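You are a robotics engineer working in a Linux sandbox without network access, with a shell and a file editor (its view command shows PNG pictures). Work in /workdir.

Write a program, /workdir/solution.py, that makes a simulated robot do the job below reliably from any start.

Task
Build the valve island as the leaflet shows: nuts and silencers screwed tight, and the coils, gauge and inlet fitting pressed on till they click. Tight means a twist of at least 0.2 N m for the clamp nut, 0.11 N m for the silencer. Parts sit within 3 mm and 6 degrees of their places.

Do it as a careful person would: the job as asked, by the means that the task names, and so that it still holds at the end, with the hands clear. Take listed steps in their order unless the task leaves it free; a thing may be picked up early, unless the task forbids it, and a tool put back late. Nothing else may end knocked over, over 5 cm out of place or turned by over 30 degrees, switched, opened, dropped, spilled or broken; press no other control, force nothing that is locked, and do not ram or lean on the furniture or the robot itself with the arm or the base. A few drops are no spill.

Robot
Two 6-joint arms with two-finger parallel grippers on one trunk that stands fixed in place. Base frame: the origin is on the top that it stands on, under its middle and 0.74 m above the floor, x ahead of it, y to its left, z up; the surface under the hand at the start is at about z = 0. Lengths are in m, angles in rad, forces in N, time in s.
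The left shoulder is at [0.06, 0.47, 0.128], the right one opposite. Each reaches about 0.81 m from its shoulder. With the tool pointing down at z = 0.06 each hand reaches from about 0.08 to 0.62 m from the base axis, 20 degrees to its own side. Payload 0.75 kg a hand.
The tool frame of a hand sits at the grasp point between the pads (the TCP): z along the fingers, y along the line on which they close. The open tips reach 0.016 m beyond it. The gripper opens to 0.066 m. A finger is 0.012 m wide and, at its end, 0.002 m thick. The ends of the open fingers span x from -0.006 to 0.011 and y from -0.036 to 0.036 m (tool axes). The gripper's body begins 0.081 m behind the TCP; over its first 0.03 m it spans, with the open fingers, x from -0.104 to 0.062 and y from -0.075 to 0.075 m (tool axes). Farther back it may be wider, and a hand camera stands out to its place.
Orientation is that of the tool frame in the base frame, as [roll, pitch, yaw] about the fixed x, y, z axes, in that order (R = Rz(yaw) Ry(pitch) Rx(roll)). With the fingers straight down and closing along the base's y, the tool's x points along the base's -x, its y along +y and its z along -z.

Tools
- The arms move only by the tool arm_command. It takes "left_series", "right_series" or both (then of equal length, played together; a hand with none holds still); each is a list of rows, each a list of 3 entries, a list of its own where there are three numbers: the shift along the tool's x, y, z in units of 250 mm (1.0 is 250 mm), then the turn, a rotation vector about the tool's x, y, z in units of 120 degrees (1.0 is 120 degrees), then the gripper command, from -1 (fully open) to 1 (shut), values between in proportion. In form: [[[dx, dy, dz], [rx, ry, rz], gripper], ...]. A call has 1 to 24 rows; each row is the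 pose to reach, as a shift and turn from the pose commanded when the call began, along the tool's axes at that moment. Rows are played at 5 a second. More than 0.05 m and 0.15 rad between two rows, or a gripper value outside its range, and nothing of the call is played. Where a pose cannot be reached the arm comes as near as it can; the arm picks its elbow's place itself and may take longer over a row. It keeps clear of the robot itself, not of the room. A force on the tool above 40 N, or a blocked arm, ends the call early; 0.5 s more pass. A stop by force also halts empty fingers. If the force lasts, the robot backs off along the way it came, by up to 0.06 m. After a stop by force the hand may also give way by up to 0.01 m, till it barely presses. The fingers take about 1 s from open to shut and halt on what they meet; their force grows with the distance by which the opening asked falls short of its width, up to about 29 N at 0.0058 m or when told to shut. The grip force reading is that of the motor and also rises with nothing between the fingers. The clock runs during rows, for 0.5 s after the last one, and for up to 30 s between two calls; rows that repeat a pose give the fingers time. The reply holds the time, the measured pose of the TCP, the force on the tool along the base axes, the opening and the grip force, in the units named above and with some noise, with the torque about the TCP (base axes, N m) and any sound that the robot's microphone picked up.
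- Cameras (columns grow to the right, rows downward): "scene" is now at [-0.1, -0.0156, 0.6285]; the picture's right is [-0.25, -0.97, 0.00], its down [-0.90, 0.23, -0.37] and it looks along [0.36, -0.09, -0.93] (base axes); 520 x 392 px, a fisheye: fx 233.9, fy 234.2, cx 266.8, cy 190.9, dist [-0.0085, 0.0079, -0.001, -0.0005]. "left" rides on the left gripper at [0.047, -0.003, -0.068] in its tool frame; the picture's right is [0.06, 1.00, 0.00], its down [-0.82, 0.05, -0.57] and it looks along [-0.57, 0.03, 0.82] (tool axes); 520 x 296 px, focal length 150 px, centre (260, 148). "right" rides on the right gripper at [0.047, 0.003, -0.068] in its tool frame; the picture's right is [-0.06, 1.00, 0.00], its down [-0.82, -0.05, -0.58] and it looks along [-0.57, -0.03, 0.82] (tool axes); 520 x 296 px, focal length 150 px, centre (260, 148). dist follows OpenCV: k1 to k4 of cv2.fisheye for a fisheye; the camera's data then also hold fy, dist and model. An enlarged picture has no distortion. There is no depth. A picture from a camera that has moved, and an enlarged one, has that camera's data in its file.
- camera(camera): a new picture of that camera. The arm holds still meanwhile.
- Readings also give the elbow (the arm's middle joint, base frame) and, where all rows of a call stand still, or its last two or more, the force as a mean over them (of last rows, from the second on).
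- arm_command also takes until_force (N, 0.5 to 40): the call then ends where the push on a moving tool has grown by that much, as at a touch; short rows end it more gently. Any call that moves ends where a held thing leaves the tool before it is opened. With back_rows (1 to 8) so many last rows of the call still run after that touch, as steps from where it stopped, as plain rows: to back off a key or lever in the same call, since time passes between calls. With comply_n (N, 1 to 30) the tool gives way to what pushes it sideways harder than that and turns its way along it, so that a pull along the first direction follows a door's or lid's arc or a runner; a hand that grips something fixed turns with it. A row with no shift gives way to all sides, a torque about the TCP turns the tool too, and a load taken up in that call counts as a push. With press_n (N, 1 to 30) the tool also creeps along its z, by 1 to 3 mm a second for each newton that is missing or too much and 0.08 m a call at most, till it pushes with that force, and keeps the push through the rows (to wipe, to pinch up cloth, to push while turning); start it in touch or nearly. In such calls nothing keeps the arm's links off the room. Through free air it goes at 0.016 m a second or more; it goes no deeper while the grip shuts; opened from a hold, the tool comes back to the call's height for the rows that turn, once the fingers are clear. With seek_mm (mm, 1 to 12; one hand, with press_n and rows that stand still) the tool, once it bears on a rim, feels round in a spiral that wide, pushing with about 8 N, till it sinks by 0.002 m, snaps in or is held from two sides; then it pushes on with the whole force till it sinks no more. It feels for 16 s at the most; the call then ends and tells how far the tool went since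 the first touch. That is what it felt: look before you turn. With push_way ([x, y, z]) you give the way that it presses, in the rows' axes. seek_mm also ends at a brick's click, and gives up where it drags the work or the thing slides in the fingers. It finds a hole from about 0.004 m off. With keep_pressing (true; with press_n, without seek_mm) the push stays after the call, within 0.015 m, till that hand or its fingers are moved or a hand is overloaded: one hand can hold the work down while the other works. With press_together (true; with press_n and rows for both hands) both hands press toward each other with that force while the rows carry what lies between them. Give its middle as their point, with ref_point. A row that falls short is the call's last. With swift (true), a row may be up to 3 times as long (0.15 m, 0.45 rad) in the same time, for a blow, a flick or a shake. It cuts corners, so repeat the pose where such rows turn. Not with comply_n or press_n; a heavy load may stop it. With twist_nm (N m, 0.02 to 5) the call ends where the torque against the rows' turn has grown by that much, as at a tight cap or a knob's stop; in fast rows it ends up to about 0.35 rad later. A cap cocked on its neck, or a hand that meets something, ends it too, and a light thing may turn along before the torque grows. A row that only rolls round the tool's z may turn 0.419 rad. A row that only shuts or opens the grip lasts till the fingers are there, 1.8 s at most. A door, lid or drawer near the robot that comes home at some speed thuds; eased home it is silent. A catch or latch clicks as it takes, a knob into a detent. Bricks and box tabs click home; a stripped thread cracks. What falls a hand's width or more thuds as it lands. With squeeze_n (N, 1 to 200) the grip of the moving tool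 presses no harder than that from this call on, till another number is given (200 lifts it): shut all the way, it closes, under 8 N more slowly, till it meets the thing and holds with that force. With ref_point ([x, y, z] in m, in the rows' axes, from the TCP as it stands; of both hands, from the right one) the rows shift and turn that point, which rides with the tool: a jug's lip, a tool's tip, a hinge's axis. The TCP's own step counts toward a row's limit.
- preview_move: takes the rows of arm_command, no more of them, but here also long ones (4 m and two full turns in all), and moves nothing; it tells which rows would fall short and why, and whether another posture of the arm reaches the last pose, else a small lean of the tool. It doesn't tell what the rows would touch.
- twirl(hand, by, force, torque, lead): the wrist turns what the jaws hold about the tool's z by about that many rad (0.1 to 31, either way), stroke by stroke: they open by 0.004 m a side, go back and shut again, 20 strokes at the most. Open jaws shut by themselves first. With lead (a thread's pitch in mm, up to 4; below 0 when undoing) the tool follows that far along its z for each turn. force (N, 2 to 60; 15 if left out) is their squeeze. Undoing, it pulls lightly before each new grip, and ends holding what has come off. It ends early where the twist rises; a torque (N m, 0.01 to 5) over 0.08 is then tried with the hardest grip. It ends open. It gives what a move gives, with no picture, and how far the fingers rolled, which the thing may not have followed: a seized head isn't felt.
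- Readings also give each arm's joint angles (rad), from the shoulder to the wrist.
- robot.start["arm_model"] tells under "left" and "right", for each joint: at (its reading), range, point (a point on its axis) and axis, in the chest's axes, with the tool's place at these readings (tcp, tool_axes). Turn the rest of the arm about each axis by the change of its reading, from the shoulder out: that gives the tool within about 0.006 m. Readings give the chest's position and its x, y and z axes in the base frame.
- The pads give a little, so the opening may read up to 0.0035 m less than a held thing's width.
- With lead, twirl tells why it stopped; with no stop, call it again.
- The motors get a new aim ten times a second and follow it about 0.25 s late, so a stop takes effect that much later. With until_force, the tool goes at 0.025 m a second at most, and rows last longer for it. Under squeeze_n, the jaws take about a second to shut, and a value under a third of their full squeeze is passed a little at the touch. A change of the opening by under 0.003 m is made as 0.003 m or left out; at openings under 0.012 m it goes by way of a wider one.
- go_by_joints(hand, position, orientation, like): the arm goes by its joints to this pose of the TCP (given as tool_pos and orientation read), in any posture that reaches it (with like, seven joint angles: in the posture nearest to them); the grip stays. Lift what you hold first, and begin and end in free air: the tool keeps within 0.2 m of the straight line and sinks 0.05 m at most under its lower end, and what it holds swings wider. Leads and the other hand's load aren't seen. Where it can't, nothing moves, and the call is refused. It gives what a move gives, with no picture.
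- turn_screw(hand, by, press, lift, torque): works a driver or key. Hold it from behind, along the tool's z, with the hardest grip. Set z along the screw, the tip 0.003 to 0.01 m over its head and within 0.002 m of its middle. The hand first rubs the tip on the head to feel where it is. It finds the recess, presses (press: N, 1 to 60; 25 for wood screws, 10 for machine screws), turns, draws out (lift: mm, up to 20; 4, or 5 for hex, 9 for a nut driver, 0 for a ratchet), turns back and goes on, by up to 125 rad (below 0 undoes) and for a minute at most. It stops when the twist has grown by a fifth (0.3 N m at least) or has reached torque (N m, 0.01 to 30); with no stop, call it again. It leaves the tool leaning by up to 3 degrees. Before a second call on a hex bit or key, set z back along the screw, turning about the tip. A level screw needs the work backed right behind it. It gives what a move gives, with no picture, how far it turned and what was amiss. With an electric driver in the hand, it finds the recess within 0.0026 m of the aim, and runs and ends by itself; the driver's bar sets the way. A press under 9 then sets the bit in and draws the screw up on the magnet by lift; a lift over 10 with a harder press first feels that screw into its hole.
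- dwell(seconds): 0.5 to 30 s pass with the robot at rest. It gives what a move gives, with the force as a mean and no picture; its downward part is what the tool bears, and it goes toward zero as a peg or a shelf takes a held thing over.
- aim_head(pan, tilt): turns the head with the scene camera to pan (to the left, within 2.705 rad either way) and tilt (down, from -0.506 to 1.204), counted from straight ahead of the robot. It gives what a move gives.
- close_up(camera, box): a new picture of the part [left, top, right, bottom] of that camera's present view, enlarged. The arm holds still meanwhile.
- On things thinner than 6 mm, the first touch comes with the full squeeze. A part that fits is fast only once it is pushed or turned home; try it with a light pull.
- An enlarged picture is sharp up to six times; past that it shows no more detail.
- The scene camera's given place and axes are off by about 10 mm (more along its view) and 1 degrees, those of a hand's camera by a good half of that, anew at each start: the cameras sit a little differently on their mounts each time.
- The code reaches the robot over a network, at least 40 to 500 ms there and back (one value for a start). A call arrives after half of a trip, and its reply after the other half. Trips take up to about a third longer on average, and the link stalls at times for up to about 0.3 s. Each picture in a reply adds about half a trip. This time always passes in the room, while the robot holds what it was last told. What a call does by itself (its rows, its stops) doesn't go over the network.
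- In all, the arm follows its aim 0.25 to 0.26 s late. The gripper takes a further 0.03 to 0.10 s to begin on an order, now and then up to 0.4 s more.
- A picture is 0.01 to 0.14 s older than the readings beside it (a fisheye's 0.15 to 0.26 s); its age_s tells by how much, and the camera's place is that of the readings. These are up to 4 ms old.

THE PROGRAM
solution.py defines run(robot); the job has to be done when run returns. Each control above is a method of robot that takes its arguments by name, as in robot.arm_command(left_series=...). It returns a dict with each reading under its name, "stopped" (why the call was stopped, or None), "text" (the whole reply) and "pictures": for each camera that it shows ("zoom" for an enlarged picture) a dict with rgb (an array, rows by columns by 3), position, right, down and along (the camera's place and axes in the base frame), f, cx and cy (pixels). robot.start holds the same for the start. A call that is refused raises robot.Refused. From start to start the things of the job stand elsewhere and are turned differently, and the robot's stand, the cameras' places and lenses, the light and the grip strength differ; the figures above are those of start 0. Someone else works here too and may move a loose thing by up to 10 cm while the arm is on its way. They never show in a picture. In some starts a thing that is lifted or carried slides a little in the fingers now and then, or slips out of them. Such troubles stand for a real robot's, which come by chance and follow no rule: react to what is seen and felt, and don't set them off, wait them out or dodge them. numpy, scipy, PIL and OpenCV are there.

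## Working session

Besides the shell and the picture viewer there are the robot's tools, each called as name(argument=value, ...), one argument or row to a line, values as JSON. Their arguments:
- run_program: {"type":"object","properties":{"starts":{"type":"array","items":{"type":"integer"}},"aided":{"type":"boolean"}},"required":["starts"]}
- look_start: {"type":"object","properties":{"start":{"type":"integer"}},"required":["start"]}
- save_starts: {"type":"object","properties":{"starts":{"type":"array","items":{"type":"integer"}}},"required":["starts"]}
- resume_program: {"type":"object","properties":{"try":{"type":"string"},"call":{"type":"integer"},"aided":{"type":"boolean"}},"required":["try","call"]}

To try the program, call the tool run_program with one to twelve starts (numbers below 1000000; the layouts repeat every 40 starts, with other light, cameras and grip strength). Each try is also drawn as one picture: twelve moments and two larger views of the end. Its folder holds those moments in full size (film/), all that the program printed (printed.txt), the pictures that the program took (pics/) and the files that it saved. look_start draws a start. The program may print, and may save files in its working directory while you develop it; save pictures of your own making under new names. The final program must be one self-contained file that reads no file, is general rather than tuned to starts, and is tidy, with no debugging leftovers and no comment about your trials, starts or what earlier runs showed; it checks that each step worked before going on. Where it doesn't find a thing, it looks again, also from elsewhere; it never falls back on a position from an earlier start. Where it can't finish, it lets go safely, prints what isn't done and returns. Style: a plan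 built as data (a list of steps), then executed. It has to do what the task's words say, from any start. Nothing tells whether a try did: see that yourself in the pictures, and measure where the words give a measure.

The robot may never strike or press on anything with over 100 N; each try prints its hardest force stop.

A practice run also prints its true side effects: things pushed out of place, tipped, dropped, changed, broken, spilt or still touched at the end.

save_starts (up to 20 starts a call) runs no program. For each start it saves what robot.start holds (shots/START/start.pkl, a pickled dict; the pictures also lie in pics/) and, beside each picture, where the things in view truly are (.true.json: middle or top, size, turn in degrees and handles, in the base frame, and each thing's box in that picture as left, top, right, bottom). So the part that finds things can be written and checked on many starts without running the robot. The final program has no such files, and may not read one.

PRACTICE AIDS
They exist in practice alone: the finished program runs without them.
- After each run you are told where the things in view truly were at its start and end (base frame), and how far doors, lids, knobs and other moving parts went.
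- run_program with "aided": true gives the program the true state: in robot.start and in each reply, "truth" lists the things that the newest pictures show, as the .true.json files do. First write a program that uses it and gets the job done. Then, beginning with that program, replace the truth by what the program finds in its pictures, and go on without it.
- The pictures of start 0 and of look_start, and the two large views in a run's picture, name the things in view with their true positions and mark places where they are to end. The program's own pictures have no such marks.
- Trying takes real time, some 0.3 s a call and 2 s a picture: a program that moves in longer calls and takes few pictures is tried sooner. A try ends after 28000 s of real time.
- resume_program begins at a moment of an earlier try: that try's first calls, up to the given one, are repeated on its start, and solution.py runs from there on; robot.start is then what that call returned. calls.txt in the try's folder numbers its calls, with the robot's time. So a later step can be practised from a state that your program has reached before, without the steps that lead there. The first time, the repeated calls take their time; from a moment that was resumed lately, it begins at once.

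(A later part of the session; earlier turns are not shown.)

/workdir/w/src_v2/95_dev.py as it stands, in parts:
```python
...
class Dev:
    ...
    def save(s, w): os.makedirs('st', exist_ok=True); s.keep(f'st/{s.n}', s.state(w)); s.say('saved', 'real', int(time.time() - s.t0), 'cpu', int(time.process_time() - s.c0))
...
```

View /workdir/w/c.png

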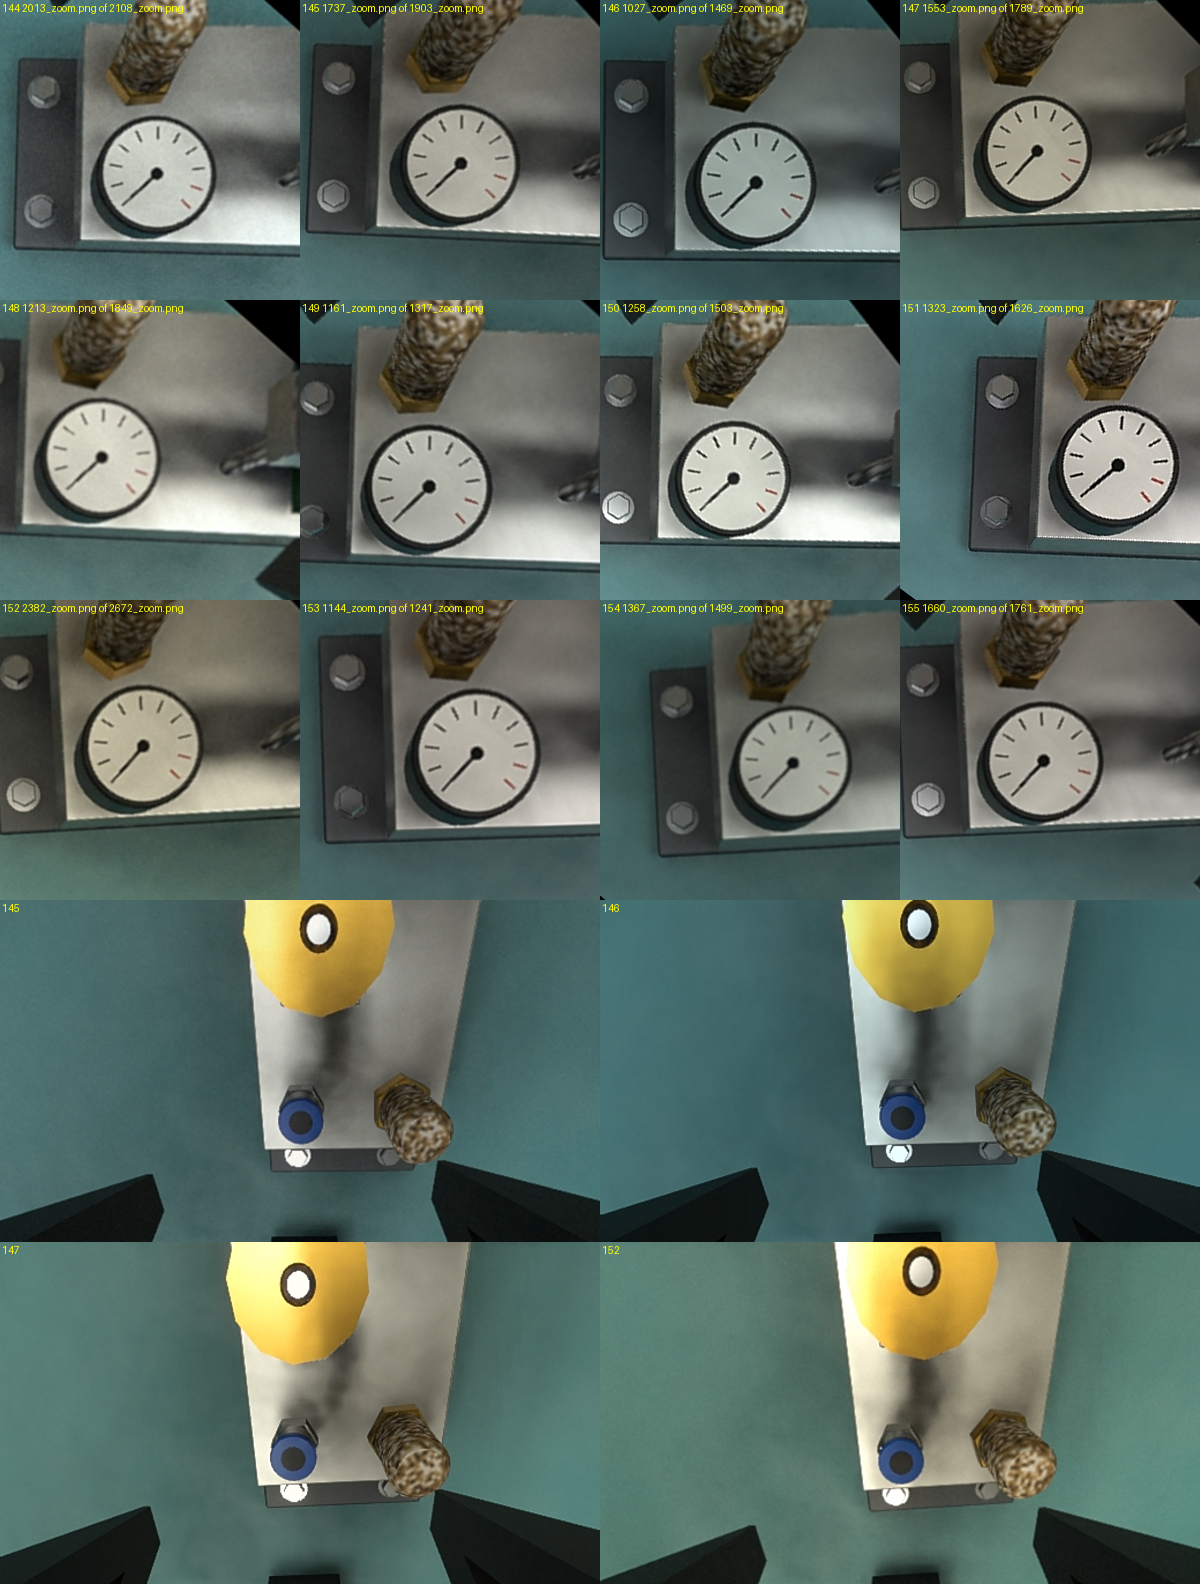

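run_program(
  starts=[156,157,158,159,160,161,162,163,164,165,166,167],
  aided=false,
)

```text
start 156: the program ran to its end; ended at 1887 s after 2039 calls; force stops 0; side effects: none; picture: runs/052_start156/film.png
truly, at the start (base frame, m): clamp bar middle [0.166, 0.005, 0.005], turned -73.0 degrees; seal plate middle [0.28, 0.287, 0.017], turned -90.0 degrees; blue valve middle [0.127, 0.313, 0.028], turned -11.0 degrees; seal plate middle [0.28, 0.239, 0.017], turned -90.0 degrees; red valve middle [0.418, 0.025, 0.028], turned 99.0 degrees; seal plate middle [0.28, 0.191, 0.017], turned -90.0 degrees; blue valve middle [0.138, 0.184, 0.028], turned 124.0 degrees; seal plate middle [0.28, 0.143, 0.017], turned -90.0 degrees; silver valve middle [0.504, 0.135, 0.028], turned -59.0 degrees; solenoid coil middle [0.226, -0.523, 0.013], turned 153.0 degrees; solenoid coil middle [0.518, -0.455, 0.013], turned -30.0 degrees; solenoid coil middle [0.143, -0.179, 0.013], turned -45.0 degrees; solenoid coil middle [0.51, -0.224, 0.013], turned 9.0 degrees; clamp nut middle [0.377, -0.316, 0.008], turned -17.0 degrees; clamp nut middle [0.379, -0.206, 0.008], turned -25.0 degrees; silencer middle [0.232, -0.165, 0.009], turned 110.0 degrees
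truly, at the end (base frame, m): clamp bar middle [0.286, -0.099, 0.075], turned -90.0 degrees; seal plate middle [0.3, -0.04, 0.035], turned -90.0 degrees; blue valve middle [0.3, -0.04, 0.065], turned -90.0 degrees; seal plate middle [0.3, -0.079, 0.035], turned -90.0 degrees; red valve middle [0.3, -0.08, 0.065], turned -90.0 degrees; blue valve middle [0.3, -0.12, 0.065], turned -90.0 degrees; seal plate middle [0.3, -0.16, 0.035], turned -91.0 degrees; silver valve middle [0.3, -0.159, 0.065], turned -90.0 degrees; solenoid coil middle [0.315, -0.159, 0.083], turned -91.0 degrees; solenoid coil middle [0.315, -0.12, 0.083], turned 179.0 degrees; solenoid coil middle [0.315, -0.04, 0.083], turned 0.0 degrees; solenoid coil middle [0.315, -0.08, 0.083], turned -91.0 degrees; clamp nut middle [0.286, -0.192, 0.087], turned -28.0 degrees; clamp nut middle [0.286, -0.008, 0.087], turned 139.0 degrees; silencer middle [0.318, 0.038, 0.048], turned -66.0 degrees; silencer middle [0.318, -0.238, 0.048], turned -114.0 degrees
seal plate: the seal plate does not sit at its place
the valve island is built

start 157: the program ran to its end; ended at 1784 s after 1468 calls; force stops 0; side effects: none; picture: runs/052_start157/film.png
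truly, at the start (base frame, m): clamp bar middle [0.376, -0.243, 0.005], turned 90.0 degrees; seal plate middle [0.23, 0.237, 0.017], turned -90.0 degrees; blue valve middle [0.108, 0.271, 0.028], turned -122.0 degrees; seal plate middle [0.23, 0.189, 0.017], turned -90.0 degrees; red valve middle [0.387, -0.094, 0.028], turned -91.0 degrees; seal plate middle [0.23, 0.141, 0.017], turned -90.0 degrees; blue valve middle [0.505, 0.169, 0.028], turned -149.0 degrees; seal plate middle [0.23, 0.093, 0.017], turned -90.0 degrees; silver valve middle [0.358, 0.227, 0.028], turned -38.0 degrees; solenoid coil middle [0.153, -0.015, 0.013], turned -109.0 degrees; solenoid coil middle [0.155, -0.555, 0.013], turned -55.0 degrees; solenoid coil middle [0.334, -0.359, 0.013], turned 0.0 degrees; solenoid coil middle [0.408, -0.47, 0.013], turned 59.0 degrees; clamp nut middle [0.313, -0.209, 0.008], turned -9.0 degrees; clamp nut middle [0.179, -0.27, 0.008], turned -154.0 degrees; silencer middle [0.189, -0.199, 0.009], turned 13.0 degrees
truly, at the end (base frame, m): clamp bar middle [0.236, -0.151, 0.075], turned 90.0 degrees; seal plate middle [0.25, -0.09, 0.035], turned -89.0 degrees; blue valve middle [0.25, -0.09, 0.065], turned -90.0 degrees; seal plate middle [0.25, -0.13, 0.035], turned -90.0 degrees; red valve middle [0.25, -0.13, 0.065], turned -90.0 degrees; seal plate middle [0.25, -0.17, 0.035], turned -90.0 degrees; blue valve middle [0.25, -0.17, 0.065], turned -89.0 degrees; seal plate middle [0.25, -0.21, 0.035], turned 90.0 degrees; silver valve middle [0.25, -0.21, 0.065], turned -90.0 degrees; solenoid coil middle [0.265, -0.09, 0.083], turned 0.0 degrees; solenoid coil middle [0.265, -0.21, 0.083], turned 91.0 degrees; solenoid coil middle [0.265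, -0.13, 0.083], turned 90.0 degrees; solenoid coil middle [0.265, -0.17, 0.083], turned -180.0 degrees; clamp nut middle [0.236, -0.058, 0.087], turned -32.0 degrees; clamp nut middle [0.236, -0.242, 0.087], turned 176.0 degrees; silencer middle [0.268, -0.288, 0.048], turned -131.0 degrees
coil: no hand could take the coil where it lay
the valve island is built

start 158: the program ran to its end; ended at 1880 s after 1217 calls; force stops 0; side effects: none; picture: runs/052_start158/film.png
truly, at the start (base frame, m): clamp bar middle [0.305, -0.046, 0.005], turned 86.0 degrees; seal plate middle [0.23, 0.387, 0.017], turned -90.0 degrees; blue valve middle [0.33, 0.228, 0.028], turned 97.0 degrees; seal plate middle [0.23, 0.339, 0.017], turned -90.0 degrees; red valve middle [0.417, 0.067, 0.028], turned -97.0 degrees; seal plate middle [0.23, 0.291, 0.017], turned -90.0 degrees; blue valve middle [0.286, 0.45, 0.028], turned 117.0 degrees; seal plate middle [0.23, 0.243, 0.017], turned -90.0 degrees; silver valve middle [0.35, 0.142, 0.028], turned 94.0 degrees; solenoid coil middle [0.127, -0.235, 0.013], turned -12.0 degrees; solenoid coil middle [0.309, -0.219, 0.013], turned -54.0 degrees; solenoid coil middle [0.517, -0.269, 0.013], turned 160.0 degrees; solenoid coil middle [0.197, -0.129, 0.013], turned 44.0 degrees; clamp nut middle [0.434, -0.26, 0.008], turned 53.0 degrees; clamp nut middle [0.437, -0.142, 0.008], turned -93.0 degrees; silencer middle [0.156, 0.078, 0.009], turned 126.0 degrees
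truly, at the end (base frame, m): clamp bar middle [0.236, -0.001, 0.075], turned 90.0 degrees; seal plate middle [0.25, 0.06, 0.035], turned -91.0 degrees; blue valve middle [0.25, -0.02, 0.065], turned -90.0 degrees; red valve middle [0.25, 0.02, 0.065], turned -90.0 degrees; blue valve middle [0.25, 0.06, 0.065], turned -91.0 degrees; seal plate middle [0.25, -0.06, 0.035], turned -90.0 degrees; silver valve middle [0.25, -0.06, 0.065], turned -90.0 degrees; solenoid coil middle [0.265, 0.02, 0.083], turned -1.0 degrees; solenoid coil middle [0.265, 0.06, 0.083], turned 0.0 degrees; solenoid coil middle [0.265, -0.02, 0.083], turned -1.0 degrees; solenoid coil middle [0.265, -0.06, 0.083], turned 90.0 degrees; clamp nut middle [0.236, -0.092, 0.087], turned 24.0 degrees; clamp nut middle [0.236, 0.092, 0.087], turned -90.0 degrees; silencer middle [0.268, 0.138, 0.048], turned -115.0 degrees; silencer middle [0.268, -0.138, 0.048], turned -114.0 degrees; inlet fitting middle [0.231, -0.138, 0.037], turned -30.0 degrees
clamp bar: no hand could take the clamp bar where it lay
coil: no hand can bring the coil to its place
coil: no hand could take the coil where it lay
the valve island is built

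start 159: the program ran to its end; ended at 1805 s after 1455 calls; force stops 0; side effects: none; picture: runs/052_start159/film.png
truly, at the start (base frame, m): clamp bar middle [0.368, 0.031, 0.005], turned -77.0 degrees; seal plate middle [0.28, 0.387, 0.017], turned -90.0 degrees; blue valve middle [0.482, 0.153, 0.028], turned 128.0 degrees; seal plate middle [0.28, 0.339, 0.017], turned -90.0 degrees; red valve middle [0.404, 0.335, 0.028], turned 14.0 degrees; seal plate middle [0.28, 0.291, 0.017], turned -90.0 degrees; blue valve middle [0.131, 0.343, 0.028], turned 39.0 degrees; seal plate middle [0.28, 0.243, 0.017], turned -90.0 degrees; silver valve middle [0.324, 0.488, 0.028], turned -22.0 degrees; solenoid coil middle [0.417, -0.334, 0.013], turned 176.0 degrees; solenoid coil middle [0.34, -0.213, 0.013], turned 102.0 degrees; solenoid coil middle [0.431, -0.26, 0.013], turned -152.0 degrees; solenoid coil middle [0.223, -0.426, 0.013], turned -172.0 degrees; clamp nut middle [0.199, -0.206, 0.008], turned 38.0 degrees; clamp nut middle [0.201, 0.077, 0.008], turned 85.0 degrees; silencer middle [0.49, -0.306, 0.009], turned -174.0 degrees
truly, at the end (base frame, m): clamp bar middle [0.287, -0.001, 0.075], turned -90.0 degrees; seal plate middle [0.3, 0.06, 0.035], turned -90.0 degrees; blue valve middle [0.3, -0.02, 0.065], turned -90.0 degrees; red valve middle [0.3, 0.02, 0.065], turned -90.0 degrees; blue valve middle [0.3, 0.06, 0.065], turned -90.0 degrees; seal plate middle [0.3, -0.06, 0.035], turned 90.0 degrees; silver valve middle [0.3, -0.06, 0.065], turned -90.0 degrees; solenoid coil middle [0.315, -0.02, 0.083], turned -91.0 degrees; solenoid coil middle [0.315, 0.06, 0.083], turned 180.0 degrees; solenoid coil middle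 [0.315, 0.02, 0.083], turned -180.0 degrees; solenoid coil middle [0.315, -0.06, 0.083], turned 179.0 degrees; clamp nut middle [0.286, -0.092, 0.087], turned -13.0 degrees; clamp nut middle [0.286, 0.092, 0.087], turned 162.0 degrees; silencer middle [0.318, -0.138, 0.048], turned -168.0 degrees; silencer middle [0.318, 0.138, 0.048], turned -69.0 degrees; inlet fitting middle [0.281, -0.138, 0.037], turned 30.0 degrees
clamp bar: no hand could take the clamp bar where it lay
the valve island is built

start 160: the program ran to its end; ended at 2213 s after 1582 calls; force stops 0; side effects: none; picture: runs/052_start160/film.png
truly, at the start (base frame, m): clamp bar middle [0.174, -0.081, 0.005], turned 59.0 degrees; seal plate middle [0.28, 0.237, 0.017], turned -90.0 degrees; blue valve middle [0.127, 0.08, 0.028], turned 42.0 degrees; seal plate middle [0.28, 0.189, 0.017], turned -90.0 degrees; red valve middle [0.377, 0.105, 0.028], turned -5.0 degrees; seal plate middle [0.28, 0.141, 0.017], turned -90.0 degrees; blue valve middle [0.441, 0.131, 0.028], turned -114.0 degrees; seal plate middle [0.28, 0.093, 0.017], turned -90.0 degrees; silver valve middle [0.632, 0.045, 0.028], turned 22.0 degrees; solenoid coil middle [0.448, 0.06, 0.013], turned 142.0 degrees; solenoid coil middle [0.478, -0.252, 0.013], turned -117.0 degrees; solenoid coil middle [0.41, -0.061, 0.013], turned 171.0 degrees; solenoid coil middle [0.416, -0.261, 0.013], turned -71.0 degrees; clamp nut middle [0.441, -0.138, 0.008], turned 73.0 degrees; clamp nut middle [0.377, -0.403, 0.008], turned 107.0 degrees; silencer middle [0.24, -0.4, 0.009], turned 142.0 degrees
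truly, at the end (base frame, m): clamp bar middle [0.286, -0.15, 0.075], turned 90.0 degrees; blue valve middle [0.3, -0.17, 0.065], turned -90.0 degrees; red valve middle [0.3, -0.13, 0.065], turned -90.0 degrees; blue valve middle [0.3, -0.09, 0.065], turned -90.0 degrees; silver valve middle [0.3, -0.21, 0.065], turned -90.0 degrees; solenoid coil middle [0.315, -0.09, 0.083], turned 89.0 degrees; solenoid coil middle [0.315, -0.17, 0.083], turned -91.0 degrees; solenoid coil middle [0.315, -0.13, 0.083], turned -90.0 degrees; solenoid coil middle [0.315, -0.21, 0.083], turned -90.0 degrees; clamp nut middle [0.286, -0.058, 0.087], turned -166.0 degrees; clamp nut middle [0.286, -0.242, 0.087], turned 119.0 degrees; silencer middle [0.318, -0.288, 0.048], turned -114.0 degrees; silencer middle [0.318, -0.012, 0.048], turned 37.0 degrees; inlet fitting middle [0.281, -0.288, 0.037], turned 150.0 degrees; pressure gauge middle [0.281, -0.012, 0.038], turned -90.0 degrees
seal plate: the seal plate is not where it was
seal plate: no hand could take the seal plate where it lay
the valve island is built

start 161: the program ran to its end; ended at 1818 s after 1577 calls; force stops 0; side effects: none; picture: runs/052_start161/film.png
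truly, at the start (base frame, m): clamp bar middle [0.39, 0.14, 0.005], turned 77.0 degrees; seal plate middle [0.23, 0.337, 0.017], turned -90.0 degrees; blue valve middle [0.325, -0.066, 0.028], turned -30.0 degrees; seal plate middle [0.23, 0.289, 0.017], turned -90.0 degrees; red valve middle [0.154, -0.073, 0.028], turned -45.0 degrees; seal plate middle [0.23, 0.241, 0.017], turned -90.0 degrees; blue valve middle [0.08, 0.034, 0.028], turned 14.0 degrees; seal plate middle [0.23, 0.193, 0.017], turned -90.0 degrees; silver valve middle [0.153, 0.179, 0.028], turned -74.0 degrees; solenoid coil middle [0.418, -0.118, 0.013], turned 100.0 degrees; solenoid coil middle [0.303, -0.436, 0.013], turned 135.0 degrees; solenoid coil middle [0.482, -0.181, 0.013], turned 37.0 degrees; solenoid coil middle [0.464, -0.467, 0.013], turned 23.0 degrees; clamp nut middle [0.365, -0.001, 0.008], turned 85.0 degrees; clamp nut middle [0.143, 0.044, 0.008], turned 115.0 degrees; silencer middle [0.205, -0.519, 0.009], turned 178.0 degrees
truly, at the end (base frame, m): clamp bar middle [0.237, -0.051, 0.075], turned 90.0 degrees; seal plate middle [0.25, 0.01, 0.035], turned -89.0 degrees; blue valve middle [0.25, -0.07, 0.065], turned -90.0 degrees; red valve middle [0.25, -0.03, 0.065], turned -90.0 degrees; blue valve middle [0.25, 0.01, 0.065], turned -90.0 degrees; seal plate middle [0.251, -0.109, 0.035], turned -90.0 degrees; silver valve middle [0.25, -0.11, 0.065], turned -90.0 degrees; solenoid coil middle [0.265, 0.01, 0.083], turned 180.0 degrees; solenoid coil middle [0.265, -0.07, 0.083], turned -180.0 degrees; solenoid coil middle [0.265, -0.03, 0.083], turned 91.0 degrees; solenoid coil middle [0.265, -0.11, 0.083], turned 90.0 degrees; clamp nut middle [0.236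, -0.142, 0.087], turned 51.0 degrees; clamp nut middle [0.236, 0.042, 0.087], turned -136.0 degrees; silencer middle [0.268, -0.188, 0.048], turned -96.0 degrees; silencer middle [0.268, 0.088, 0.048], turned -176.0 degrees; inlet fitting middle [0.231, -0.188, 0.037], turned 28.0 degrees
the valve island is built

start 162: the program ran to its end; ended at 1943 s after 1571 calls; force stops 0; side effects: none; picture: runs/052_start162/film.png
truly, at the start (base frame, m): clamp bar middle [0.217, -0.134, 0.005], turned 101.0 degrees; seal plate middle [0.28, 0.337, 0.017], turned -90.0 degrees; blue valve middle [0.461, 0.28, 0.028], turned 146.0 degrees; seal plate middle [0.28, 0.289, 0.017], turned -90.0 degrees; red valve middle [0.491, -0.089, 0.028], turned 172.0 degrees; seal plate middle [0.28, 0.241, 0.017], turned -90.0 degrees; blue valve middle [0.423, -0.111, 0.028], turned -30.0 degrees; seal plate middle [0.28, 0.193, 0.017], turned -90.0 degrees; silver valve middle [0.396, 0.355, 0.028], turned -67.0 degrees; solenoid coil middle [0.36, -0.08, 0.013], turned 104.0 degrees; solenoid coil middle [0.463, -0.212, 0.013], turned 128.0 degrees; solenoid coil middle [0.357, -0.261, 0.013], turned 82.0 degrees; solenoid coil middle [0.474, -0.4, 0.013], turned 112.0 degrees; clamp nut middle [0.362, 0.177, 0.008], turned -88.0 degrees; clamp nut middle [0.123, 0.037, 0.008], turned -98.0 degrees; silencer middle [0.41, -0.028, 0.009], turned -169.0 degrees
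truly, at the end (base frame, m): clamp bar middle [0.286, -0.051, 0.075], turned -90.0 degrees; seal plate middle [0.3, 0.01, 0.035], turned -90.0 degrees; blue valve middle [0.3, 0.01, 0.065], turned -91.0 degrees; red valve middle [0.3, -0.03, 0.065], turned -90.0 degrees; blue valve middle [0.3, -0.07, 0.065], turned -90.0 degrees; seal plate middle [0.3, -0.11, 0.035], turned 90.0 degrees; silver valve middle [0.3, -0.11, 0.065], turned -90.0 degrees; solenoid coil middle [0.315, 0.01, 0.083], turned -1.0 degrees; solenoid coil middle [0.315, -0.03, 0.083], turned 180.0 degrees; solenoid coil middle [0.315, -0.07, 0.083], turned 180.0 degrees; solenoid coil middle [0.315, -0.11, 0.083], turned -180.0 degrees; clamp nut middle [0.286, 0.042, 0.087], turned 16.0 degrees; clamp nut middle [0.286, -0.142, 0.087], turned -119.0 degrees; silencer middle [0.318, 0.088, 0.048], turned -124.0 degrees; silencer middle [0.318, -0.188, 0.048], turned 65.0 degrees; inlet fitting middle [0.281, -0.188, 0.037], turned 31.0 degrees
clamp nut: the clamp nut is not where it was
the valve island is built

start 163: the program ran to its end; ended at 1971 s after 1347 calls; force stops 0; side effects: none; picture: runs/052_start163/film.png
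truly, at the start (base frame, m): clamp bar middle [0.428, 0.061, 0.005], turned 177.0 degrees; seal plate middle [0.28, 0.237, 0.017], turned -90.0 degrees; blue valve middle [0.141, 0.255, 0.028], turned 163.0 degrees; seal plate middle [0.28, 0.189, 0.017], turned -90.0 degrees; red valve middle [0.522, 0.128, 0.028], turned -87.0 degrees; seal plate middle [0.28, 0.141, 0.017], turned -90.0 degrees; blue valve middle [0.394, -0.089, 0.028], turned 9.0 degrees; seal plate middle [0.28, 0.093, 0.017], turned -90.0 degrees; silver valve middle [0.427, 0.261, 0.028], turned -149.0 degrees; solenoid coil middle [0.363, -0.164, 0.013], turned -165.0 degrees; solenoid coil middle [0.443, -0.384, 0.013], turned -112.0 degrees; solenoid coil middle [0.391, -0.527, 0.013], turned -14.0 degrees; solenoid coil middle [0.352, -0.612, 0.013], turned 30.0 degrees; clamp nut middle [0.333, -0.344, 0.008], turned 42.0 degrees; clamp nut middle [0.246, -0.172, 0.008], turned 127.0 degrees; silencer middle [0.229, -0.441, 0.009], turned -98.0 degrees
truly, at the end (base frame, m): clamp bar middle [0.286, -0.15, 0.075], turned 90.0 degrees; seal plate middle [0.3, -0.09, 0.035], turned 91.0 degrees; blue valve middle [0.3, -0.09, 0.065], turned -90.0 degrees; red valve middle [0.3, -0.13, 0.065], turned -90.0 degrees; blue valve middle [0.3, -0.17, 0.065], turned -90.0 degrees; seal plate middle [0.3, -0.21, 0.035], turned 90.0 degrees; silver valve middle [0.3, -0.21, 0.065], turned -90.0 degrees; solenoid coil middle [0.315, -0.09, 0.083], turned 90.0 degrees; solenoid coil middle [0.315, -0.13, 0.083], turned -90.0 degrees; solenoid coil middle [0.315, -0.17, 0.083], turned 91.0 degrees; solenoid coil middle [0.315, -0.21, 0.083], turned 0.0 degrees; clamp nut middle [0.286,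 -0.242, 0.087], turned -35.0 degrees; clamp nut middle [0.286, -0.058, 0.087], turned -45.0 degrees; silencer middle [0.318, -0.012, 0.048], turned 96.0 degrees; silencer middle [0.318, -0.288, 0.048], turned -167.0 degrees; inlet fitting middle [0.281, -0.288, 0.037], turned 150.0 degrees
the valve island is built

start 164: the program ran to its end; ended at 2060 s after 1563 calls; force stops 0; side effects: none; picture: runs/052_start164/film.png
truly, at the start (base frame, m): clamp bar middle [0.405, -0.003, 0.005], turned 101.0 degrees; seal plate middle [0.28, 0.387, 0.017], turned -90.0 degrees; blue valve middle [0.422, 0.164, 0.028], turned -173.0 degrees; seal plate middle [0.279, 0.338, 0.017], turned -90.0 degrees; red valve middle [0.577, 0.265, 0.028], turned -172.0 degrees; seal plate middle [0.28, 0.291, 0.017], turned -90.0 degrees; blue valve middle [0.431, 0.293, 0.028], turned -109.0 degrees; seal plate middle [0.28, 0.243, 0.017], turned -90.0 degrees; silver valve middle [0.089, 0.107, 0.028], turned -119.0 degrees; solenoid coil middle [0.379, -0.17, 0.013], turned 75.0 degrees; solenoid coil middle [0.247, -0.093, 0.013], turned -81.0 degrees; solenoid coil middle [0.237, 0.029, 0.013], turned 132.0 degrees; solenoid coil middle [0.506, -0.072, 0.013], turned -72.0 degrees; clamp nut middle [0.445, -0.166, 0.008], turned 26.0 degrees; clamp nut middle [0.179, 0.015, 0.008], turned -38.0 degrees; silencer middle [0.211, -0.301, 0.009], turned 120.0 degrees
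truly, at the end (base frame, m): clamp bar middle [0.287, 0.0, 0.075], turned 90.0 degrees; seal plate middle [0.3, 0.06, 0.035], turned -90.0 degrees; blue valve middle [0.3, -0.02, 0.065], turned -89.0 degrees; red valve middle [0.3, 0.02, 0.065], turned -90.0 degrees; blue valve middle [0.3, 0.061, 0.065], turned -90.0 degrees; seal plate middle [0.3, -0.06, 0.035], turned -90.0 degrees; silver valve middle [0.3, -0.06, 0.065], turned -90.0 degrees; solenoid coil middle [0.315, -0.06, 0.083], turned 0.0 degrees; solenoid coil middle [0.315, 0.02, 0.083], turned -1.0 degrees; solenoid coil middle [0.315, 0.06, 0.083], turned -179.0 degrees; solenoid coil middle [0.315, -0.02, 0.083], turned 179.0 degrees; clamp nut middle [0.286, -0.092, 0.087], turned -48.0 degrees; clamp nut middle [0.286, 0.092, 0.087], turned 108.0 degrees; silencer middle [0.318, 0.138, 0.048], turned 174.0 degrees; silencer middle [0.318, -0.138, 0.048], turned -102.0 degrees; inlet fitting middle [0.281, -0.138, 0.037], turned 30.0 degrees
clamp bar: the clamp bar does not sit at its place
clamp bar: the right arm was stopped: stopped in row 6 (right hand): the held thing left the tool; the commanded pose is now the measured one
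the clamp bar is not where it was
clamp bar: no hand could take the clamp bar where it lay
clamp bar: no hand could take the clamp bar where it lay
clamp bar: the fingers did not close on the clamp bar
clamp bar: the fingers did not close on the clamp bar
clamp bar: the fingers did not close on the clamp bar
clamp bar: no hand could take the clamp bar where it lay
clamp nut: the right arm was stopped: stopped in row 8 (right hand): the held thing left the tool; the commanded pose is now the measured one
the clamp nut is not where it was
coil: the coil is not where it was
the valve island is built

start 165: the program ran to its end; ended at 2025 s after 1209 calls; force stops 0; side effects: none; picture: runs/052_start165/film.png
truly, at the start (base frame, m): clamp bar middle [0.495, -0.03, 0.005], turned -98.0 degrees; seal plate middle [0.28, 0.537, 0.017], turned -90.0 degrees; blue valve middle [0.211, 0.251, 0.028], turned -84.0 degrees; seal plate middle [0.28, 0.489, 0.017], turned -90.0 degrees; red valve middle [0.438, 0.14, 0.028], turned 123.0 degrees; seal plate middle [0.28, 0.441, 0.017], turned -90.0 degrees; blue valve middle [0.192, 0.344, 0.028], turned -160.0 degrees; seal plate middle [0.28, 0.393, 0.017], turned -90.0 degrees; silver valve middle [0.462, 0.359, 0.028], turned 5.0 degrees; solenoid coil middle [0.367, 0.143, 0.013], turned -77.0 degrees; solenoid coil middle [0.387, -0.271, 0.013], turned 83.0 degrees; solenoid coil middle [0.375, 0.031, 0.013], turned 104.0 degrees; solenoid coil middle [0.166, -0.221, 0.013], turned 39.0 degrees; clamp nut middle [0.409, -0.017, 0.008], turned -82.0 degrees; clamp nut middle [0.418, 0.261, 0.008], turned 173.0 degrees; silencer middle [0.327, -0.051, 0.009], turned 132.0 degrees
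truly, at the end (base frame, m): clamp bar middle [0.286, 0.149, 0.075], turned -90.0 degrees; blue valve middle [0.3, 0.13, 0.065], turned -90.0 degrees; red valve middle [0.3, 0.17, 0.065], turned -90.0 degrees; blue valve middle [0.3, 0.21, 0.065], turned -90.0 degrees; seal plate middle [0.3, 0.09, 0.035], turned -90.0 degrees; silver valve middle [0.3, 0.09, 0.065], turned -90.0 degrees; solenoid coil middle [0.315, 0.21, 0.083], turned 0.0 degrees; solenoid coil middle [0.315, 0.09, 0.083], turned -180.0 degrees; solenoid coil middle [0.315, 0.17, 0.083], turned -180.0 degrees; solenoid coil middle [0.315, 0.13, 0.083], turned 90.0 degrees; clamp nut middle [0.286, 0.058, 0.087], turned -70.0 degrees; clamp nut middle [0.286, 0.242, 0.087], turned -83.0 degrees; silencer middle [0.318, 0.288, 0.048], turned -37.0 degrees; silencer middle [0.318, 0.012, 0.048], turned -178.0 degrees; inlet fitting middle [0.281, 0.012, 0.037], turned -149.0 degrees; pressure gauge middle [0.281, 0.288, 0.038], turned -91.0 degrees
clamp nut: the thread of the clamp nut has not caught
gauge: the gauge does not sit at its place
inlet fitting: the right arm was stopped: stopped in row 5 (right hand): the held thing left the tool; the commanded pose is now the measured one
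the inlet fitting is not where it was
the valve island is built

start 166: the program ran to its end; ended at 1942 s after 1642 calls; force stops 0; side effects: none; picture: runs/052_start166/film.png
truly, at the start (base frame, m): clamp bar middle [0.375, 0.036, 0.005], turned -73.0 degrees; seal plate middle [0.28, 0.387, 0.017], turned -90.0 degrees; blue valve middle [0.441, 0.372, 0.028], turned -171.0 degrees; seal plate middle [0.28, 0.339, 0.017], turned -90.0 degrees; red valve middle [0.487, 0.209, 0.028], turned -123.0 degrees; seal plate middle [0.28, 0.291, 0.017], turned -90.0 degrees; blue valve middle [0.518, 0.085, 0.028], turned 39.0 degrees; seal plate middle [0.28, 0.243, 0.017], turned -90.0 degrees; silver valve middle [0.167, 0.357, 0.028], turned 54.0 degrees; solenoid coil middle [0.234, 0.057, 0.013], turned 39.0 degrees; solenoid coil middle [0.391, -0.263, 0.013], turned 65.0 degrees; solenoid coil middle [0.413, -0.121, 0.013], turned 3.0 degrees; solenoid coil middle [0.397, -0.38, 0.013], turned -2.0 degrees; clamp nut middle [0.521, -0.045, 0.008], turned -22.0 degrees; clamp nut middle [0.46, -0.123, 0.008], turned 66.0 degrees; silencer middle [0.363, -0.147, 0.009], turned 35.0 degrees
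truly, at the end (base frame, m): clamp bar middle [0.286, 0.0, 0.075], turned -90.0 degrees; seal plate middle [0.3, 0.06, 0.035], turned -90.0 degrees; blue valve middle [0.3, 0.06, 0.065], turned -90.0 degrees; red valve middle [0.3, 0.02, 0.065], turned -90.0 degrees; seal plate middle [0.3, -0.02, 0.035], turned -90.0 degrees; blue valve middle [0.3, -0.02, 0.065], turned -90.0 degrees; seal plate middle [0.3, -0.06, 0.035], turned 90.0 degrees; silver valve middle [0.3, -0.06, 0.065], turned -90.0 degrees; solenoid coil middle [0.315, 0.06, 0.083], turned 91.0 degrees; solenoid coil middle [0.315, -0.02, 0.083], turned 90.0 degrees; solenoid coil middle [0.315, 0.02, 0.083], turned -90.0 degrees; solenoid coil middle [0.315, -0.06, 0.083], turned 90.0 degrees; clamp nut middle [0.286, 0.092, 0.087], turned 157.0 degrees; clamp nut middle [0.286, -0.092, 0.087], turned 35.0 degrees; silencer middle [0.318, -0.138, 0.048], turned -161.0 degrees; silencer middle [0.318, 0.138, 0.048], turned -69.0 degrees
the valve island is built

start 167: the program ran to its end; ended at 1891 s after 1508 calls; force stops 1, the hardest at 40 N; side effects: none; picture: runs/052_start167/film.png
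truly, at the start (base frame, m): clamp bar middle [0.186, 0.128, 0.005], turned -103.0 degrees; seal plate middle [0.28, 0.437, 0.017], turned -90.0 degrees; blue valve middle [0.593, 0.389, 0.028], turned -152.0 degrees; seal plate middle [0.28, 0.389, 0.017], turned -90.0 degrees; red valve middle [0.434, 0.08, 0.028], turned 10.0 degrees; seal plate middle [0.28, 0.341, 0.017], turned -90.0 degrees; blue valve middle [0.092, 0.296, 0.028], turned 36.0 degrees; seal plate middle [0.28, 0.293, 0.017], turned -90.0 degrees; silver valve middle [0.365, 0.318, 0.028], turned -50.0 degrees; solenoid coil middle [0.532, 0.073, 0.013], turned 73.0 degrees; solenoid coil middle [0.45, -0.013, 0.013], turned 171.0 degrees; solenoid coil middle [0.354, -0.165, 0.013], turned -118.0 degrees; solenoid coil middle [0.414, -0.137, 0.013], turned 119.0 degrees; clamp nut middle [0.222, -0.103, 0.008], turned 27.0 degrees; clamp nut middle [0.388, 0.181, 0.008], turned -125.0 degrees; silencer middle [0.462, -0.246, 0.009], turned -136.0 degrees
truly, at the end (base frame, m): clamp bar middle [0.287, 0.049, 0.075], turned -90.0 degrees; seal plate middle [0.3, 0.11, 0.035], turned -90.0 degrees; blue valve middle [0.3, 0.11, 0.065], turned -90.0 degrees; red valve middle [0.3, 0.07, 0.065], turned -90.0 degrees; blue valve middle [0.3, 0.03, 0.065], turned -90.0 degrees; seal plate middle [0.3, -0.01, 0.035], turned -90.0 degrees; silver valve middle [0.3, -0.01, 0.065], turned -90.0 degrees; solenoid coil middle [0.315, 0.11, 0.083], turned 1.0 degrees; solenoid coil middle [0.315, 0.07, 0.083], turned 1.0 degrees; solenoid coil middle [0.315, -0.01, 0.083], turned -89.0 degrees; solenoid coil middle [0.315, 0.03, 0.083], turned -179.0 degrees; clamp nut middle [0.286, -0.042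, 0.087], turned -37.0 degrees; clamp nut middle [0.286, 0.142, 0.087], turned -22.0 degrees; silencer middle [0.318, 0.188, 0.048], turned 122.0 degrees; silencer middle [0.318, -0.088, 0.048], turned -154.0 degrees; inlet fitting middle [0.281, -0.088, 0.037], turned 153.0 degrees
coil: the coil is not where it was
inlet fitting: the inlet fitting does not go down to its seat
inlet fitting: the inlet fitting does not sit at its place
the valve island is built
```

```bash
cd /workdir; python3 w/gauges.py 052 "{156:(.281,.038),157:(.231,-.012),158:(.231,.138),159:(.281,.138),160:(.281,-.012),161:(.231,.088),162:(.281,.088),163:(.281,-.012),164:(.281,.138),165:(.281,.288),166:(.281,.138),167:(.281,.188)}"; cp w/c.png w/c1.png; python3 - <<'E'
import glob
from PIL import Image, ImageDraw
W=Image.new('RGB',(1200,900+228)); W.paste(Image.open('/workdir/w/c1.png'),(0,0))
for k,s in enumerate((156,157,166)):
    r=glob.glob(f'/workdir/runs/052_start{s}')[0]
    f=sorted(glob.glob(r+'/pics/*_zoom.png'),key=lambda f:int(f.split('/')[-1].split('_')[0]))[-1]
    im=Image.open(f).convert('RGB').resize((400,228)); ImageDraw.Draw(im).text((2,2),str(s),fill=(255,255,0)); W.paste(im,(k*400,900))
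W.resize((960,902)).save('/workdir/w/c.png')
E
cmp solution.py w/final_v2.py && cmp solution.py runs/052_start167/solution.py && echo same; grep -n -i "DEV\b\|open(\|pickle\|truth\|import " solution.py; for r in runs/05[012]_*; do grep -c "held thing left" $r/printed.txt; done | awk '{s+=$1; n+=($1>0)} END{print s" drops in "n" tries"}'; grep -h "slipped" runs/05[012]_*/printed.txt | sort | uniq -c; for r in runs/05[012]_*; do grep -l "held thing left\|slipped" $r/printed.txt; done | wc -l; for r in runs/05[012]_*; do wc -l < $r/printed.txt; done | awk '{n+=($1>1)} END{print n" tries with a retry"}'; cat src/90_run.py
```

```text
same
2:import contextlib
3:import copy
4:import functools
5:import itertools
6:import re
7:from dataclasses import dataclass, field, replace
9:import cv2
10:import numpy as np
11:from scipy.optimize import least_squares
12:from scipy.spatial import ConvexHull, cKDTree
13:from scipy.spatial.transform import Rotation
12 drops in 6 tries
      2 clamp nut: the clamp nut has slipped out of the fingers
8
23 tries with a retry


# ---------------------------------------------------------------- the job

def run(robot):
    worker, to_do = Worker(robot), list(PLAN)
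    try:
        worker.prepare()
        DEV.save(worker)  #dev
        while to_do and worker.install(to_do[0]):
            to_do.pop(0)
    except TROUBLES as trouble:
        print(trouble)
    worker.stand_down()
    print("not done: " + ", ".join(step.part for step in to_do) if to_do else "the valve island is built")
```

View /workdir/w/c.png

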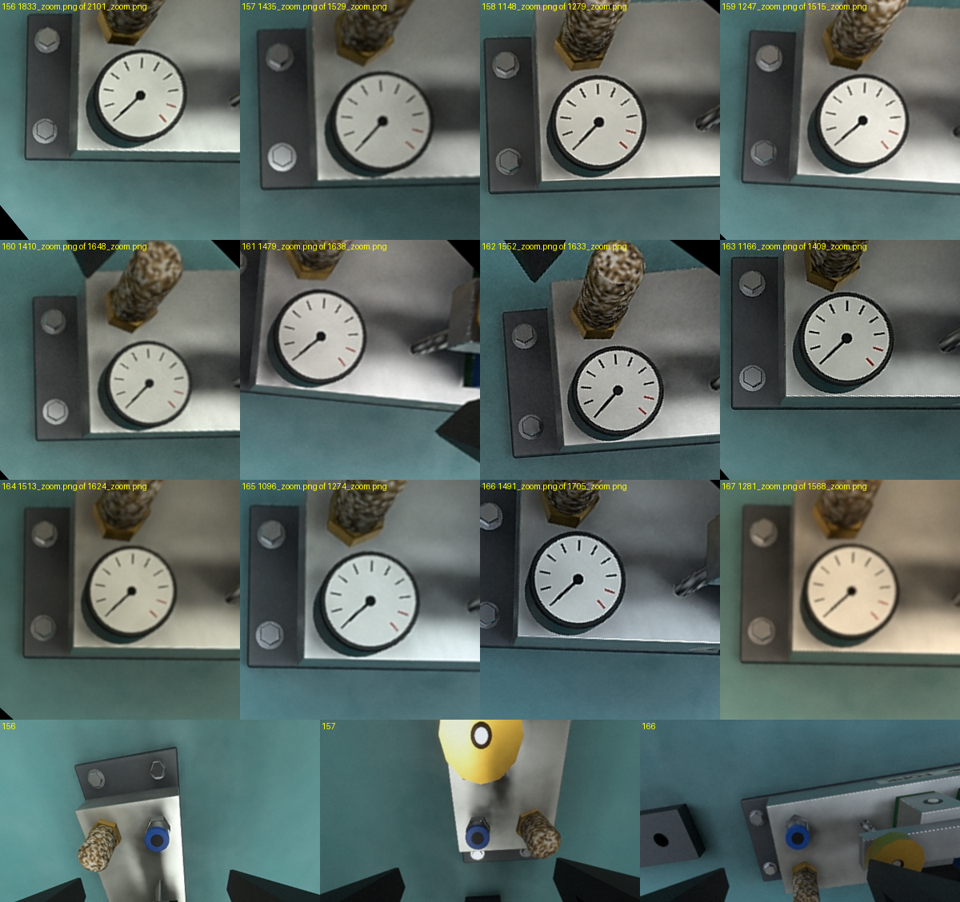

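```bash
cd /workdir && cmp solution.py w/final_v2.py && echo "identical to the tested build" && python3 -c "import ast;ast.parse(open('solution.py').read());print('parses')" && wc -l solution.py && (grep -nE "open\(|pickle|truth|imwrite|imread|\.save\(|np\.load|DEV" solution.py || echo "no file access / truth / dev flags")
```

```text
identical to the tested build
parses
2897 solution.py
no file access / truth / dev flags
```

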